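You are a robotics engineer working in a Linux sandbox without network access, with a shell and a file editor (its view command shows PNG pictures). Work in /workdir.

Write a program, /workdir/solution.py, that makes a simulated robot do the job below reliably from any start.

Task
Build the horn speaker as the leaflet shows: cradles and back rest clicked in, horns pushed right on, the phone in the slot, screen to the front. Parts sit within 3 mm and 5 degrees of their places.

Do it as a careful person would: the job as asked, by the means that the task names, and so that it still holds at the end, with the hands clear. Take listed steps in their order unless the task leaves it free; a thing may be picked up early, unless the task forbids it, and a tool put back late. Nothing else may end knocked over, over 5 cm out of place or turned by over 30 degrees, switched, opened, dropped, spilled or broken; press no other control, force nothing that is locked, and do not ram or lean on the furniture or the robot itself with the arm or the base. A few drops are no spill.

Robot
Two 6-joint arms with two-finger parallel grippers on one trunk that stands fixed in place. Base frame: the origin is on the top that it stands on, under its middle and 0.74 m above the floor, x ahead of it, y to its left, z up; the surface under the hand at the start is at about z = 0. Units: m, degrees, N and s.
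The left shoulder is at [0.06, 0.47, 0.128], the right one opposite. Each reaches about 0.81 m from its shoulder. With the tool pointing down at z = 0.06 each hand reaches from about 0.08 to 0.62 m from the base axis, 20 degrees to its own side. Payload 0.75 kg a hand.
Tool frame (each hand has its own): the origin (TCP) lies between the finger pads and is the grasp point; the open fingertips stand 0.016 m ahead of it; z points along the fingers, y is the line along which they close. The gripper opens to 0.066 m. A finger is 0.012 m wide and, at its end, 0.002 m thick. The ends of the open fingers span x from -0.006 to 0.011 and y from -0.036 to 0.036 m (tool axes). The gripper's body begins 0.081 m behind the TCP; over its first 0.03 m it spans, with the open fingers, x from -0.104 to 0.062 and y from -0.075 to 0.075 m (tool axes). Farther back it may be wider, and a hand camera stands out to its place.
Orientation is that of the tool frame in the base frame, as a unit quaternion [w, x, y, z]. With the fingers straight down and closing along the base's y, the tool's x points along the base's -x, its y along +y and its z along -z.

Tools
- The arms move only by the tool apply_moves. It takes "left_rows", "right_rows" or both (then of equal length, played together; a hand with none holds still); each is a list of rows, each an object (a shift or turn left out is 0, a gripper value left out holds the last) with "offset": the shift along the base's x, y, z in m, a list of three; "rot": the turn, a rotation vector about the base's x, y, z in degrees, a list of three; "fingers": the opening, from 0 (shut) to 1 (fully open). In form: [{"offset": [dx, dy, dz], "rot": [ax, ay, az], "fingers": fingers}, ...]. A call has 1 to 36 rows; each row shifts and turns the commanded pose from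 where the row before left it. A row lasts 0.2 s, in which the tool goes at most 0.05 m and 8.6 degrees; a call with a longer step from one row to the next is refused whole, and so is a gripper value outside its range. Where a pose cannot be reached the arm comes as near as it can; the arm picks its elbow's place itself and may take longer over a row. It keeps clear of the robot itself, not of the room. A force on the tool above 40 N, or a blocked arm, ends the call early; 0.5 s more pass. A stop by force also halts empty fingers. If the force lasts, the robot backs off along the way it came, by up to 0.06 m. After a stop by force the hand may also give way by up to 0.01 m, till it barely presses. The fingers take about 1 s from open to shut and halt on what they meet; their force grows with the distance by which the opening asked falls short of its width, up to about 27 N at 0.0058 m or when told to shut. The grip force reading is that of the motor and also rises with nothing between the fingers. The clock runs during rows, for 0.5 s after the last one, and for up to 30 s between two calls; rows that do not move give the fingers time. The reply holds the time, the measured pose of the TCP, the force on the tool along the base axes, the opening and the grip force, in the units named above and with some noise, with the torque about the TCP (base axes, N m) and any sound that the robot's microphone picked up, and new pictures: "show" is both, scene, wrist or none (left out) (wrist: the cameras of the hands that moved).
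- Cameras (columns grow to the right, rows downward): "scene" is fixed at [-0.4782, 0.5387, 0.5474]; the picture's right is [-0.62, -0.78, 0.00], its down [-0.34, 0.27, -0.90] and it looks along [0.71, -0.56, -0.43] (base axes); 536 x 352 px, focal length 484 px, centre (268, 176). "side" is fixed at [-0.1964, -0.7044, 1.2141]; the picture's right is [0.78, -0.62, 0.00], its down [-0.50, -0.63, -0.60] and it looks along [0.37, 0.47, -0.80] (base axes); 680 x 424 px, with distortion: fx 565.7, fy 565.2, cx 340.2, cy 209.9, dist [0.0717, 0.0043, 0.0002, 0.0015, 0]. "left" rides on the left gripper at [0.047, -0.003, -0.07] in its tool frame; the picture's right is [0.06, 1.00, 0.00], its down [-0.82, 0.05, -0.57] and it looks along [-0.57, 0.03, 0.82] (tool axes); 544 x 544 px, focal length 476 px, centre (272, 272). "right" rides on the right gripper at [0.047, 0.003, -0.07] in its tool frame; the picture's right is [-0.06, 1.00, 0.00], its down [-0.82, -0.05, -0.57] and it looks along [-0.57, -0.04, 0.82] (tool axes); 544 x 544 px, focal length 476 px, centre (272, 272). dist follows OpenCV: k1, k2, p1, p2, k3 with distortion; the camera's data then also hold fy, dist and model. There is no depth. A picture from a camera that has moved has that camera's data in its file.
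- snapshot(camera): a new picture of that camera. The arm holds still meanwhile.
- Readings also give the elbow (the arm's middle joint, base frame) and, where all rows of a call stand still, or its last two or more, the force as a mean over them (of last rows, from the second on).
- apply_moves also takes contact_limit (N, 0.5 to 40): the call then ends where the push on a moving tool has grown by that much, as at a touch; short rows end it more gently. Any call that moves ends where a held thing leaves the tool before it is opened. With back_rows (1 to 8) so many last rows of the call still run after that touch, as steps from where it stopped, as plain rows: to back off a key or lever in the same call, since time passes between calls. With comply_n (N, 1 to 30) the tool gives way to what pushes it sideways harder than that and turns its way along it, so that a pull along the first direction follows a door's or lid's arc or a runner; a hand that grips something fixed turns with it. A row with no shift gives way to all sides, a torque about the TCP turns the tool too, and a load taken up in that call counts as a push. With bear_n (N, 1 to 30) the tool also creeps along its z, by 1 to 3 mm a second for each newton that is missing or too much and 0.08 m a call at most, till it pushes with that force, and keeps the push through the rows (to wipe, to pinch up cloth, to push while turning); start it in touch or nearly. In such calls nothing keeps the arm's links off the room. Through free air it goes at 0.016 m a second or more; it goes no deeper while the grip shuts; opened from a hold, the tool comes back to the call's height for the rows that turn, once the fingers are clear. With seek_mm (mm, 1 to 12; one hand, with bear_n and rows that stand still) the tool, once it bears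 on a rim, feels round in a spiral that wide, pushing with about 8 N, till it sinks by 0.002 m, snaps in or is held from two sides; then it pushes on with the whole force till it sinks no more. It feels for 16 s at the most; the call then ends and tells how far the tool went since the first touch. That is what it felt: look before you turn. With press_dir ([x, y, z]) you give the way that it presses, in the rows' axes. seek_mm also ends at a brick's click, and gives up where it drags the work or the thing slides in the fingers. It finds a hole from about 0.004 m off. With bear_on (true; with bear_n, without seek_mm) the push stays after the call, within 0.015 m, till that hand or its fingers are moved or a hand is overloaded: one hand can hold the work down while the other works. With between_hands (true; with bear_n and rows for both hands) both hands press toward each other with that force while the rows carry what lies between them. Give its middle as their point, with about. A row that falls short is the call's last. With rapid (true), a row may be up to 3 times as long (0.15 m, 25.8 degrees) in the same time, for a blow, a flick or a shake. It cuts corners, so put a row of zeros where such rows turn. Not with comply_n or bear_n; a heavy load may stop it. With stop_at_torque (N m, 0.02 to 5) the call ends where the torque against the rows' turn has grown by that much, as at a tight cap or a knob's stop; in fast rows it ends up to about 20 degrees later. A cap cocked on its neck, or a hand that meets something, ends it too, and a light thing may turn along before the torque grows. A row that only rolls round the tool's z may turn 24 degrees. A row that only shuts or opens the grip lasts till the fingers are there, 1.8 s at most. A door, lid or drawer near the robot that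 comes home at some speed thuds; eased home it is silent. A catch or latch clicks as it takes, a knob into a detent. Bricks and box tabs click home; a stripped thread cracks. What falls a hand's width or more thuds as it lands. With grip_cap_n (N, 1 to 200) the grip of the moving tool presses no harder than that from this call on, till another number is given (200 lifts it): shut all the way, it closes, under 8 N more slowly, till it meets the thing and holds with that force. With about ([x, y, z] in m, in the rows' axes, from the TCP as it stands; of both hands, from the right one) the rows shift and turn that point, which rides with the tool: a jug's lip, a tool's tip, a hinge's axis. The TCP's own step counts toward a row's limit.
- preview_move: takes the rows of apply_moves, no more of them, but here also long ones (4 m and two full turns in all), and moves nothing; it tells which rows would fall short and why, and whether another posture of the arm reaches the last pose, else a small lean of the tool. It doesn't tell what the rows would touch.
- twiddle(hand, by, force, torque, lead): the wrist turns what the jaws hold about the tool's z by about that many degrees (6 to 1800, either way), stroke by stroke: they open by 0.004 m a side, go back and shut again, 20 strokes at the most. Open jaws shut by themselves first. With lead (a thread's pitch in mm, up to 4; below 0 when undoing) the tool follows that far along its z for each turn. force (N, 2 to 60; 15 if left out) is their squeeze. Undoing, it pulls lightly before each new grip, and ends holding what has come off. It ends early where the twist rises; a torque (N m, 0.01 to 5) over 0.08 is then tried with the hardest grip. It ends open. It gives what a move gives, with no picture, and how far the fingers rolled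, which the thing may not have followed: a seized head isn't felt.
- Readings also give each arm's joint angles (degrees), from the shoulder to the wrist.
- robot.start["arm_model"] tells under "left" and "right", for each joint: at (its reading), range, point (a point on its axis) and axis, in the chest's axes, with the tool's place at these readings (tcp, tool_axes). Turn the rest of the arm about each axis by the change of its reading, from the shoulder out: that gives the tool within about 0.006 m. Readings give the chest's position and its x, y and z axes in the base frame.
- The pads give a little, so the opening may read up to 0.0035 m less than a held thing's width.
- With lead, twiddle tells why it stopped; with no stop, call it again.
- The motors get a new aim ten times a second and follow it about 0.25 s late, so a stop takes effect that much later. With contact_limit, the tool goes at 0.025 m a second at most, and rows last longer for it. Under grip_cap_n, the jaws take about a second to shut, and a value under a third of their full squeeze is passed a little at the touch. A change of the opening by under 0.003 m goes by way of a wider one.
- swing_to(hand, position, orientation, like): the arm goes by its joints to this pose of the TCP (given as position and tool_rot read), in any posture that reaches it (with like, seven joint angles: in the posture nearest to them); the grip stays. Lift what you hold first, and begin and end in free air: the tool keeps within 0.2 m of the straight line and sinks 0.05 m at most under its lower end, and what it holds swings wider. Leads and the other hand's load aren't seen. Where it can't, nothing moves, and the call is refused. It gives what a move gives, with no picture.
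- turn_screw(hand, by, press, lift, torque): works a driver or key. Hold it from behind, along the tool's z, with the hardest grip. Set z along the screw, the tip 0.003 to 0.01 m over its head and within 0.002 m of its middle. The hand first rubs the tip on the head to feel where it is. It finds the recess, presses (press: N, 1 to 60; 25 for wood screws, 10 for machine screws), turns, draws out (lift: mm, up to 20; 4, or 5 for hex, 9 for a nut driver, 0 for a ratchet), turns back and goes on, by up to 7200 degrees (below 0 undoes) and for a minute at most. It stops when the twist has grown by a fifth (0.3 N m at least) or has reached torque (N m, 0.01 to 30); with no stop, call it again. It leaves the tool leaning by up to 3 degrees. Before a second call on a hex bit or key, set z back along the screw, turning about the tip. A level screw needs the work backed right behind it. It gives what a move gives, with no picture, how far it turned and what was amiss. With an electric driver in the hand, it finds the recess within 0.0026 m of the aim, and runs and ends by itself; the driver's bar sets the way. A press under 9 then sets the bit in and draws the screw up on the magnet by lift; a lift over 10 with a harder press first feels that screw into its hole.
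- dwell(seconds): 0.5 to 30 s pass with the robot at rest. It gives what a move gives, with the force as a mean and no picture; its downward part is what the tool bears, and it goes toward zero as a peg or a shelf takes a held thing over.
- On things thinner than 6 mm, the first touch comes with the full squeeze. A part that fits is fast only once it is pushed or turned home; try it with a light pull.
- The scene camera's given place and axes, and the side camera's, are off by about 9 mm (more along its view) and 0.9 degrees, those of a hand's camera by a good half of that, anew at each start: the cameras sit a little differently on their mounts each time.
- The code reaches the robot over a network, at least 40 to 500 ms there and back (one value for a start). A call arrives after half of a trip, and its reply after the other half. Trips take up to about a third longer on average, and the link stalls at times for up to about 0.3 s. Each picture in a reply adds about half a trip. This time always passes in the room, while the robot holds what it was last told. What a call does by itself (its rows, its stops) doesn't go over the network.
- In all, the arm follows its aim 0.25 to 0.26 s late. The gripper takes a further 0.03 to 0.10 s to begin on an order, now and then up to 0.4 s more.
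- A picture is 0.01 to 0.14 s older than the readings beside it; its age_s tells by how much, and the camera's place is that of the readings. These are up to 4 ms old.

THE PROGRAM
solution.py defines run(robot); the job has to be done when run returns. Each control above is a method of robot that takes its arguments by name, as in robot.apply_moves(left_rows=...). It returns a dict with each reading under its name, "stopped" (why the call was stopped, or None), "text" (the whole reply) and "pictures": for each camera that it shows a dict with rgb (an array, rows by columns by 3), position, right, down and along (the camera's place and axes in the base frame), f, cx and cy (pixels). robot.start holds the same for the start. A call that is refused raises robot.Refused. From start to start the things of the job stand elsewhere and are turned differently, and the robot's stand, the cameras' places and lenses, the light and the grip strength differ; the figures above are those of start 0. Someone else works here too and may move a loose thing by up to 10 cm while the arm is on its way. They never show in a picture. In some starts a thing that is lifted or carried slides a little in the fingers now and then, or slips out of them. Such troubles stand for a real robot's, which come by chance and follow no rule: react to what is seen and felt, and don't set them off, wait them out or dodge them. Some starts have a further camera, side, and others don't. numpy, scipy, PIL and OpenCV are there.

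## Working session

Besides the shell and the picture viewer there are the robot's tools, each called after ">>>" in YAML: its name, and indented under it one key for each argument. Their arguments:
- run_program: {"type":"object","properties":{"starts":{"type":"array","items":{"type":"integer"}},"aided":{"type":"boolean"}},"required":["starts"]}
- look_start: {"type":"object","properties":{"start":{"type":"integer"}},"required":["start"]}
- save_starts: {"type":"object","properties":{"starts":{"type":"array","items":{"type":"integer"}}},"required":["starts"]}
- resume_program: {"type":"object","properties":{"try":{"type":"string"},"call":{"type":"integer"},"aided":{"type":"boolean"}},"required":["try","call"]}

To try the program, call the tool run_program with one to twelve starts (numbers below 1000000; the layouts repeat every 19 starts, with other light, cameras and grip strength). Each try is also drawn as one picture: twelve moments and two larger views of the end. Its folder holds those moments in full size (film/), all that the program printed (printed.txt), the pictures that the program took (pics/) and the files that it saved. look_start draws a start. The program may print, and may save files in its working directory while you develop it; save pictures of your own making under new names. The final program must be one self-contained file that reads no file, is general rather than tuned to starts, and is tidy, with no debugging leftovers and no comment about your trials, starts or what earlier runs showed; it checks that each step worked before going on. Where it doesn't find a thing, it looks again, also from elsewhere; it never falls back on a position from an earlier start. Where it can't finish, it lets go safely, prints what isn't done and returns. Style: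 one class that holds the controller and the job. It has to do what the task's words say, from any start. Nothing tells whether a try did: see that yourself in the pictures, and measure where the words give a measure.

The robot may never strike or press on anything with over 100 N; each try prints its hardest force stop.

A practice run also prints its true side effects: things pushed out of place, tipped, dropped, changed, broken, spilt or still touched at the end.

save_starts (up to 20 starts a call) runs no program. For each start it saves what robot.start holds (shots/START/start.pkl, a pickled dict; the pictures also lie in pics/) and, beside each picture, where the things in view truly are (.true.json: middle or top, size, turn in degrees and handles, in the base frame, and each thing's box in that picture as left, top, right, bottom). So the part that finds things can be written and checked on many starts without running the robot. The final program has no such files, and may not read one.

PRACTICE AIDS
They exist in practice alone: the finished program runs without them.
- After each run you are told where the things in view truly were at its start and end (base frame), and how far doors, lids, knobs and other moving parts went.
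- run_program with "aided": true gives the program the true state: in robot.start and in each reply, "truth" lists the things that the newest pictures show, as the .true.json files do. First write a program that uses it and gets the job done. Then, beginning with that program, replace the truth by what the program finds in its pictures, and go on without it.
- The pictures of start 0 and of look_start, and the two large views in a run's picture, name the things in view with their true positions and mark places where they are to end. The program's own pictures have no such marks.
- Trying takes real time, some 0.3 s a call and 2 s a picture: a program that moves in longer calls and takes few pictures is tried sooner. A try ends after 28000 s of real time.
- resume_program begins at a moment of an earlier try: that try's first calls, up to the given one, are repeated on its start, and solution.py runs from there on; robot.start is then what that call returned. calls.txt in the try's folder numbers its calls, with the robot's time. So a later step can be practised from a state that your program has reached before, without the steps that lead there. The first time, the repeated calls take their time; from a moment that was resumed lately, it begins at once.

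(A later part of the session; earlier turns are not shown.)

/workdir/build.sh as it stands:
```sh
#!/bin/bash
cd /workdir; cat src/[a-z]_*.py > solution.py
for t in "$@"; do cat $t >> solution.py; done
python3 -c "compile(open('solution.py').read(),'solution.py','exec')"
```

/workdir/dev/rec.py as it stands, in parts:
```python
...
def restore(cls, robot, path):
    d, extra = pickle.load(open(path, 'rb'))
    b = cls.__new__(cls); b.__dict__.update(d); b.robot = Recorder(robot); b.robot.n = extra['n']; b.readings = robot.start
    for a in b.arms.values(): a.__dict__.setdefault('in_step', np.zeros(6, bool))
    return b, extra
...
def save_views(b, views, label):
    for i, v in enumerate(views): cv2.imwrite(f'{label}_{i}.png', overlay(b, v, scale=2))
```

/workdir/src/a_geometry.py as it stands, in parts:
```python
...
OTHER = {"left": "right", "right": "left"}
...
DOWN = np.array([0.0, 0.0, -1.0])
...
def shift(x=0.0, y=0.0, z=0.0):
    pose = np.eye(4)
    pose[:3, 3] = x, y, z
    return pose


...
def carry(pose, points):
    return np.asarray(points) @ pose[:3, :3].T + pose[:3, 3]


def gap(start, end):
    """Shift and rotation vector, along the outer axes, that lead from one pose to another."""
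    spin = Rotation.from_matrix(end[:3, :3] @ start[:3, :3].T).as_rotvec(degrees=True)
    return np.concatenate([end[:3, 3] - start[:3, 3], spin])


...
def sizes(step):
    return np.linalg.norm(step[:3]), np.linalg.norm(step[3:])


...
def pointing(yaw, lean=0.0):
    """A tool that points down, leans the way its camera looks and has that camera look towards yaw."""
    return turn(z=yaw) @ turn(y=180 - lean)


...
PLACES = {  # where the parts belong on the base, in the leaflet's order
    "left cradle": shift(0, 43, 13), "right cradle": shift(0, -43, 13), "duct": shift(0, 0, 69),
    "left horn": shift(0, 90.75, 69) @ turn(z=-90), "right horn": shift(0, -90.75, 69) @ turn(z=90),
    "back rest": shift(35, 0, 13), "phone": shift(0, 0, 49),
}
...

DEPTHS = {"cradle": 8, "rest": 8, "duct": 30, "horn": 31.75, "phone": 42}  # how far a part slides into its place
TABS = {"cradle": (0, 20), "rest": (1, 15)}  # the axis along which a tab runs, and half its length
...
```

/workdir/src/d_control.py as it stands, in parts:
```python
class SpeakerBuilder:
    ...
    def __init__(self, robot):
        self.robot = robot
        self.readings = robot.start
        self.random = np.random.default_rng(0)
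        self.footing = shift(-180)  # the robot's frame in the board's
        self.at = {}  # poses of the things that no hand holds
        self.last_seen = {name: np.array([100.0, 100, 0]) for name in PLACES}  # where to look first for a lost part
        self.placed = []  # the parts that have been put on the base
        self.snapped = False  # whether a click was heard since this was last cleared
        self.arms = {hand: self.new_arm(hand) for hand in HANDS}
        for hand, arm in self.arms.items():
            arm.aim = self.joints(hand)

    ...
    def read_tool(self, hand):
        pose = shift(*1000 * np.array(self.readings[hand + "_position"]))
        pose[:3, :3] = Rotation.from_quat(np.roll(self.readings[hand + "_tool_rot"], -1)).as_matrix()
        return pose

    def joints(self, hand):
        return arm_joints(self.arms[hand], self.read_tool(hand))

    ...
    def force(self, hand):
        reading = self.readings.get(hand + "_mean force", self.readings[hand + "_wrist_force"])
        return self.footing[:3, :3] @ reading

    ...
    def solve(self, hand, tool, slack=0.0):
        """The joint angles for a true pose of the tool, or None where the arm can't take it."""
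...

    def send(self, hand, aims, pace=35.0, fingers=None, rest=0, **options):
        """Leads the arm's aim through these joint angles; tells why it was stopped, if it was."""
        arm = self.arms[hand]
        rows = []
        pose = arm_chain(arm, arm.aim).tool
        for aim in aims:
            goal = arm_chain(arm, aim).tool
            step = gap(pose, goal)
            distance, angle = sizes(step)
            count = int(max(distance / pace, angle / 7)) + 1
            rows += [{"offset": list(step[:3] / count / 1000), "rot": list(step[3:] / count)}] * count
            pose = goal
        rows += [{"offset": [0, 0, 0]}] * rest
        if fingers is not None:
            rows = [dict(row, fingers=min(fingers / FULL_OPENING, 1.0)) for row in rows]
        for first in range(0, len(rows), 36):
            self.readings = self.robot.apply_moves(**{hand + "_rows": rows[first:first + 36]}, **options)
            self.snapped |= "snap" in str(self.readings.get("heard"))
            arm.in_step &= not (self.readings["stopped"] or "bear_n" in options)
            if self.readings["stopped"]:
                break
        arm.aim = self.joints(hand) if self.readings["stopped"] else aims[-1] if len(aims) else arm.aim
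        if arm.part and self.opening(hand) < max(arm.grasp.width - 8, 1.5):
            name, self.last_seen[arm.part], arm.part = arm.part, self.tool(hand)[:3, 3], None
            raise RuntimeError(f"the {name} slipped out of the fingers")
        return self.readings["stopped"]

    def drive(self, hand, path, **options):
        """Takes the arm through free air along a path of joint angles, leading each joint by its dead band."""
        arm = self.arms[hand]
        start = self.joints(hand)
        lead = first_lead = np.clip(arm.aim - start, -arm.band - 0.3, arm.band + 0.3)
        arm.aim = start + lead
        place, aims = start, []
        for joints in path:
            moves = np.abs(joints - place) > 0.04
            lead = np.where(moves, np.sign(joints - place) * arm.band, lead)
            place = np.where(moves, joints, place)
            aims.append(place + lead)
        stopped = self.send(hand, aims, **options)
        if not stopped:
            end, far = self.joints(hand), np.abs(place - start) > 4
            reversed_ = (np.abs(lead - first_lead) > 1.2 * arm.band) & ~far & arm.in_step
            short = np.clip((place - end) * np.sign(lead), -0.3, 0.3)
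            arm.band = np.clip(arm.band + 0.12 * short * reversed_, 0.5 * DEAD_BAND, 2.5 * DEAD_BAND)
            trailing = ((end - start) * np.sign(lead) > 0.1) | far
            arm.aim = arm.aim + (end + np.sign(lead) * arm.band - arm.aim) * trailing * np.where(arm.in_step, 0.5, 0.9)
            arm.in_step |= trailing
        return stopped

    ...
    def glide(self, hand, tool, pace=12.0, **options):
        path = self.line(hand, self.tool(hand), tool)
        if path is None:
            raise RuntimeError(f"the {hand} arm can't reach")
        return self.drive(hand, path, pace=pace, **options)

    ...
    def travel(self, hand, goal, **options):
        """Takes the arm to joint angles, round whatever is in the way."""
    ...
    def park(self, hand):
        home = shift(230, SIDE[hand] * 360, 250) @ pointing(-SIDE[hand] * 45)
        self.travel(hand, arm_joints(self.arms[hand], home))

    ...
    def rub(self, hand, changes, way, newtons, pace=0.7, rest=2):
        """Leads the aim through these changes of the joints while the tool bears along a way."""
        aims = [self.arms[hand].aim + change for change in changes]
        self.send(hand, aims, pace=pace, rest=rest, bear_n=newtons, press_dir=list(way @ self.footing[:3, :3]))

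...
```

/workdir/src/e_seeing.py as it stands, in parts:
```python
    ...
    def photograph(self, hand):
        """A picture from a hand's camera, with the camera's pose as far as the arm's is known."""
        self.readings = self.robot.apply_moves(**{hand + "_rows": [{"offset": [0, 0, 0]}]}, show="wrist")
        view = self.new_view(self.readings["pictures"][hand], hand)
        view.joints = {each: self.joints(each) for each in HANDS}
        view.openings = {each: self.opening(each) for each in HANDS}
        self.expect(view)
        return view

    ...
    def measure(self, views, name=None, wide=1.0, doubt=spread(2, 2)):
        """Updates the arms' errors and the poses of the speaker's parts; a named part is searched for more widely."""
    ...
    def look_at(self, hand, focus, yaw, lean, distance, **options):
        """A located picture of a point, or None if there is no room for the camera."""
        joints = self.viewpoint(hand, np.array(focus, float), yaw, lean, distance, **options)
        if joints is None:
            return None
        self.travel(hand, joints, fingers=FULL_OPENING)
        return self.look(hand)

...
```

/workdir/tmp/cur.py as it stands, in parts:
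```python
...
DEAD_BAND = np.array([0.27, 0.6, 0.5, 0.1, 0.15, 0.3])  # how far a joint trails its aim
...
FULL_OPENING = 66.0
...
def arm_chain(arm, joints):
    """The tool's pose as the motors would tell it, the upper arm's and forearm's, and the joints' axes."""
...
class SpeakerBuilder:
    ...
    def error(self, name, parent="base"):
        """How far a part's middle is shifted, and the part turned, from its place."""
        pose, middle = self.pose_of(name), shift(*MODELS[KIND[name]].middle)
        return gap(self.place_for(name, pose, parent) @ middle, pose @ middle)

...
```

```bash
cd /workdir && python3 - <<'E'
def sub(p,a,b,n=1):
    s=open(p).read(); assert s.count(a)>=1,(p,a); open(p,'w').write(s.replace(a,b))
sub('src/d_control.py',"""        self.snapped = False  # whether a click was heard since this was last cleared
""","""        self.clicks = 0  # how many tabs have been heard to click in, and not to pop out again
""")
sub('src/d_control.py','''    def send(self, hand, aims, pace=35.0, fingers=None, rest=0, **options):
        """Leads the arm's aim through these joint angles; tells why it was stopped, if it was."""
        arm = self.arms[hand]
        rows = []
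        pose = arm_chain(arm, arm.aim).tool
        for aim in aims:
            goal = arm_chain(arm, aim).tool
            step = gap(pose, goal)
            distance, angle = sizes(step)
            count = int(max(distance / pace, angle / 7)) + 1
            rows += [{"offset": list(step[:3] / count / 1000), "rot": list(step[3:] / count)}] * count
            pose = goal
        rows += [{"offset": [0, 0, 0]}] * rest
        if fingers is not None:
            rows = [dict(row, fingers=min(fingers / FULL_OPENING, 1.0)) for row in rows]
        for first in range(0, len(rows), 36):
            self.readings = self.robot.apply_moves(**{hand + "_rows": rows[first:first + 36]}, **options)
            self.snapped |= "snap" in str(self.readings.get("heard"))
            arm.in_step &= not (self.readings["stopped"] or "bear_n" in options)
            if self.readings["stopped"]:
                break
        arm.aim = self.joints(hand) if self.readings["stopped"] else aims[-1] if len(aims) else arm.aim
''','''    def play(self, hand, rows, **options):
        self.readings = self.robot.apply_moves(**{hand + "_rows": rows}, **options)
        heard = str(self.readings.get("heard"))
        self.clicks += heard.count("snap") - heard.count("pop")

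    def send(self, hand, aims, pace=35.0, fingers=None, rest=0, **options):
        """Leads the arm's aim through these joint angles; tells why it was stopped, if it was."""
        arm = self.arms[hand]
        aims, rows, passed = [arm.aim, *aims], [], [arm.aim]
        for start, end in zip(aims, aims[1:]):
            step = gap(arm_chain(arm, start).tool, arm_chain(arm, end).tool)
            distance, angle = sizes(step)
            count = int(max(distance / pace, angle / 7)) + 1
            rows += [{"offset": list(step[:3] / count / 1000), "rot": list(step[3:] / count)}] * count
            passed += list(np.linspace(start, end, int(distance) + 2))
        rows += [{"offset": [0, 0, 0]}] * rest
        if fingers is not None:
            rows = [dict(row, fingers=min(fingers / FULL_OPENING, 1.0)) for row in rows]
        arm.aim = aims[-1]
        arm.in_step &= "bear_n" not in options
        for first in range(0, len(rows), 36):
            self.play(hand, rows[first:first + 36], **options)
            if self.readings["stopped"]:  # the aim is left on its way, as far along as the tool got
                got = self.read_tool(hand)
                arm.aim = min(passed, key=lambda aim: sum(sizes(gap(arm_chain(arm, aim).tool, got))))
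                arm.in_step[:] = False
                break
''')
sub('src/d_control.py',"""        lead = first_lead = np.clip(arm.aim - start, -arm.band - 0.3, arm.band + 0.3)
""","""        reach = np.linalg.norm((arm_chain(arm, path[-1]).pivots[4] - arm.shoulder)[:2])
        band = arm.band * (1, 0.6 + reach / 600, 1, 1, 1, 1)  # the shoulder's friction grows with its load
        lead = first_lead = np.clip(arm.aim - start, -band - 0.3, band + 0.3)
""")
sub('src/d_control.py',"np.sign(joints - place) * arm.band, lead)","np.sign(joints - place) * band, lead)")
sub('src/d_control.py',"(np.abs(lead - first_lead) > 1.2 * arm.band)","(np.abs(lead - first_lead) > 1.2 * band)")
sub('src/d_control.py',"(end + np.sign(lead) * arm.band - arm.aim)","(end + np.sign(lead) * band - arm.aim)")
sub('src/d_control.py',"0.5 * DEAD_BAND, 2.5 * DEAD_BAND)","0.7 * DEAD_BAND, 2.5 * DEAD_BAND)")
sub('src/e_seeing.py',"""self.readings = self.robot.apply_moves(**{hand + "_rows": [{"offset": [0, 0, 0]}]}, show="wrist")""","""self.play(hand, [{"offset": [0, 0, 0]}], show="wrist")""")
sub('src/a_geometry.py','"phone": shift(0, 0, 49)','"phone": shift(0, 0, 50)')
sub('src/a_geometry.py','"phone": 42}','"phone": 41}')
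E
cat > dev/t2.py <<'E'
def run(robot):
    b, e = restore(SpeakerBuilder, robot, '/workdir/runs/026_start3/ck_08_phone.pkl')
    b.clicks=2
    b.at['phone']=b.at['base']@PLACES['phone']; b.placed.append('phone')
    for h,a in b.arms.items(): a.aim=b.joints(h); a.in_step[:]=False
    def state():
        print('   leans',[b.error(n)[[1,3]] for n in ('left cradle','right cradle','duct','left horn','right horn','phone')])
    vs=[b.look_at('left',(0,0,60),yaw,20,210,subject=b.placed) for yaw in (-130,-50)]; b.park('left')
    vs+=[b.look_at('right',(0,0,60),yaw,20,210,subject=b.placed) for yaw in (130,50)]
    b.measure(vs); state(); save_views(b,vs,'i')
    for rep,hand in enumerate(['right','right','left','left','right','left']):
        b.park(OTHER[hand])
        spot=b.at['base']@shift(-17,0,91)
        def tool(h): return spot@shift(z=h)@pointing(0,30)@shift(-10.3,0,-16)
        def off(): return carry(b.tool(hand),(10.3,0,16))-spot[:3,3]
        b.travel(hand,b.solve(hand,tool(0)@shift(z=-40)),fingers=0)
        for h in (14,8,3): b.glide(hand,tool(h),pace=4)
        print(hand,'above',off(),b.force(hand),b.clicks)
        for n in (2,3,5,8):
            b.rub(hand,[],DOWN,n,rest=8); print(n,off(),b.force(hand),b.readings.get('heard'),b.clicks)
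            if b.clicks==3 and rep%2==0: break
        b.glide(hand,shift(z=25)@b.tool(hand),pace=6); print('up',b.readings.get('heard'),b.clicks)
    b.park(hand)
    vs=[b.look_at('left',(0,0,60),yaw,20,210,subject=b.placed) for yaw in (-130,-50)]; b.park('left')
    vs+=[b.look_at('right',(0,0,60),yaw,20,210,subject=b.placed) for yaw in (130,50)]
    b.measure(vs); state()
E
./build.sh dev/rec.py dev/t2.py
```

```text
(no output)
```

>>> resume_program:
  try: "026_start3"
  call: 320

```text
start 3: the program crashed; ended at 797 s after 26 calls; force stops 0; side effects: none; picture: runs/028_start3/film.png
truly, at the start (base frame, m): grey sound duct middle [0.289, 0.252, 0.035], turned -106.0 degrees; orange horn middle [0.171, 0.33, 0.053], turned -90.0 degrees; orange horn middle [0.171, -0.22, 0.053], turned -90.0 degrees; teal phone middle [0.303, -0.01, 0.071], turned -90.0 degrees; notched cradle middle [0.283, -0.135, 0.04], turned -90.0 degrees; notched cradle middle [0.283, -0.19, 0.04], turned -90.0 degrees; padded back rest middle [0.293, 0.125, 0.073], turned -90.0 degrees; speaker leaflet middle [0.487, 0.025, 0.133], turned -78.0 degrees; speaker parts board middle [0.215, 0.055, 0.022], turned -90.0 degrees; slotted speaker base middle [0.18, 0.055, 0.015], turned -90.0 degrees
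truly, at the end (base frame, m): grey sound duct middle [0.181, 0.056, 0.069], turned -90.0 degrees; orange horn middle [0.181, 0.148, 0.068], turned 180.0 degrees; orange horn middle [0.18, -0.036, 0.068], turned 0.0 degrees; teal phone middle [0.18, 0.057, 0.112], turned -90.0 degrees; notched cradle middle [0.18, 0.099, 0.043], turned 90.0 degrees; notched cradle middle [0.18, 0.013, 0.043], turned -90.0 degrees; padded back rest middle [0.202, 0.056, 0.076], turned -90.0 degrees; slotted speaker base middle [0.18, 0.056, 0.015], turned -90.0 degrees; speaker parts board middle [0.215, 0.055, 0.022], turned -90.0 degrees; speaker leaflet middle [0.487, 0.025, 0.133], turned -78.0 degrees
   leans [array([0.05, 0.01]), array([-0.02, -0.09]), array([ 0.14, -0.05]), array([ 0.81, -2.35]), array([-0.94,  2.5 ]), array([ 0.81, -0.05])]
right above [-0.78  0.92  4.37] [-0.87  4.71  1.3 ] 2
2 [-0.82  0.54  0.22] [-0.74  3.85  2.3 ] snap 3
up pop 2
right above [2.08 0.75 4.11] [-0.73 -3.59 -0.3 ] 2
2 [1.76 3.59 0.12] [-0.16 -0.52  3.73] snap 3
3 [1.76 3.59 0.22] [ 0.27 -0.45  4.16] None 3
5 [1.76 3.73 0.11] [-0.18  0.1   6.05] None 3
8 [1.8  3.94 0.03] [-0.86 -0.42  8.93] None 3
up None 3
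Traceback (most recent call last):
  File "solution.py", line 1667, in run
    b.park(OTHER[hand])
    ~~~~~~^^^^^^^^^^^^^
  File "solution.py", line 829, in park
    self.travel(hand, arm_joints(self.arms[hand], home))
    ~~~~~~~~~~~^^^^^^^^^^^^^^^^^^^^^^^^^^^^^^^^^^^^^^^^^
  File "solution.py", line 822, in travel
    raise RuntimeError(f"the {hand} arm finds no free way")
RuntimeError: the right arm finds no free way
```

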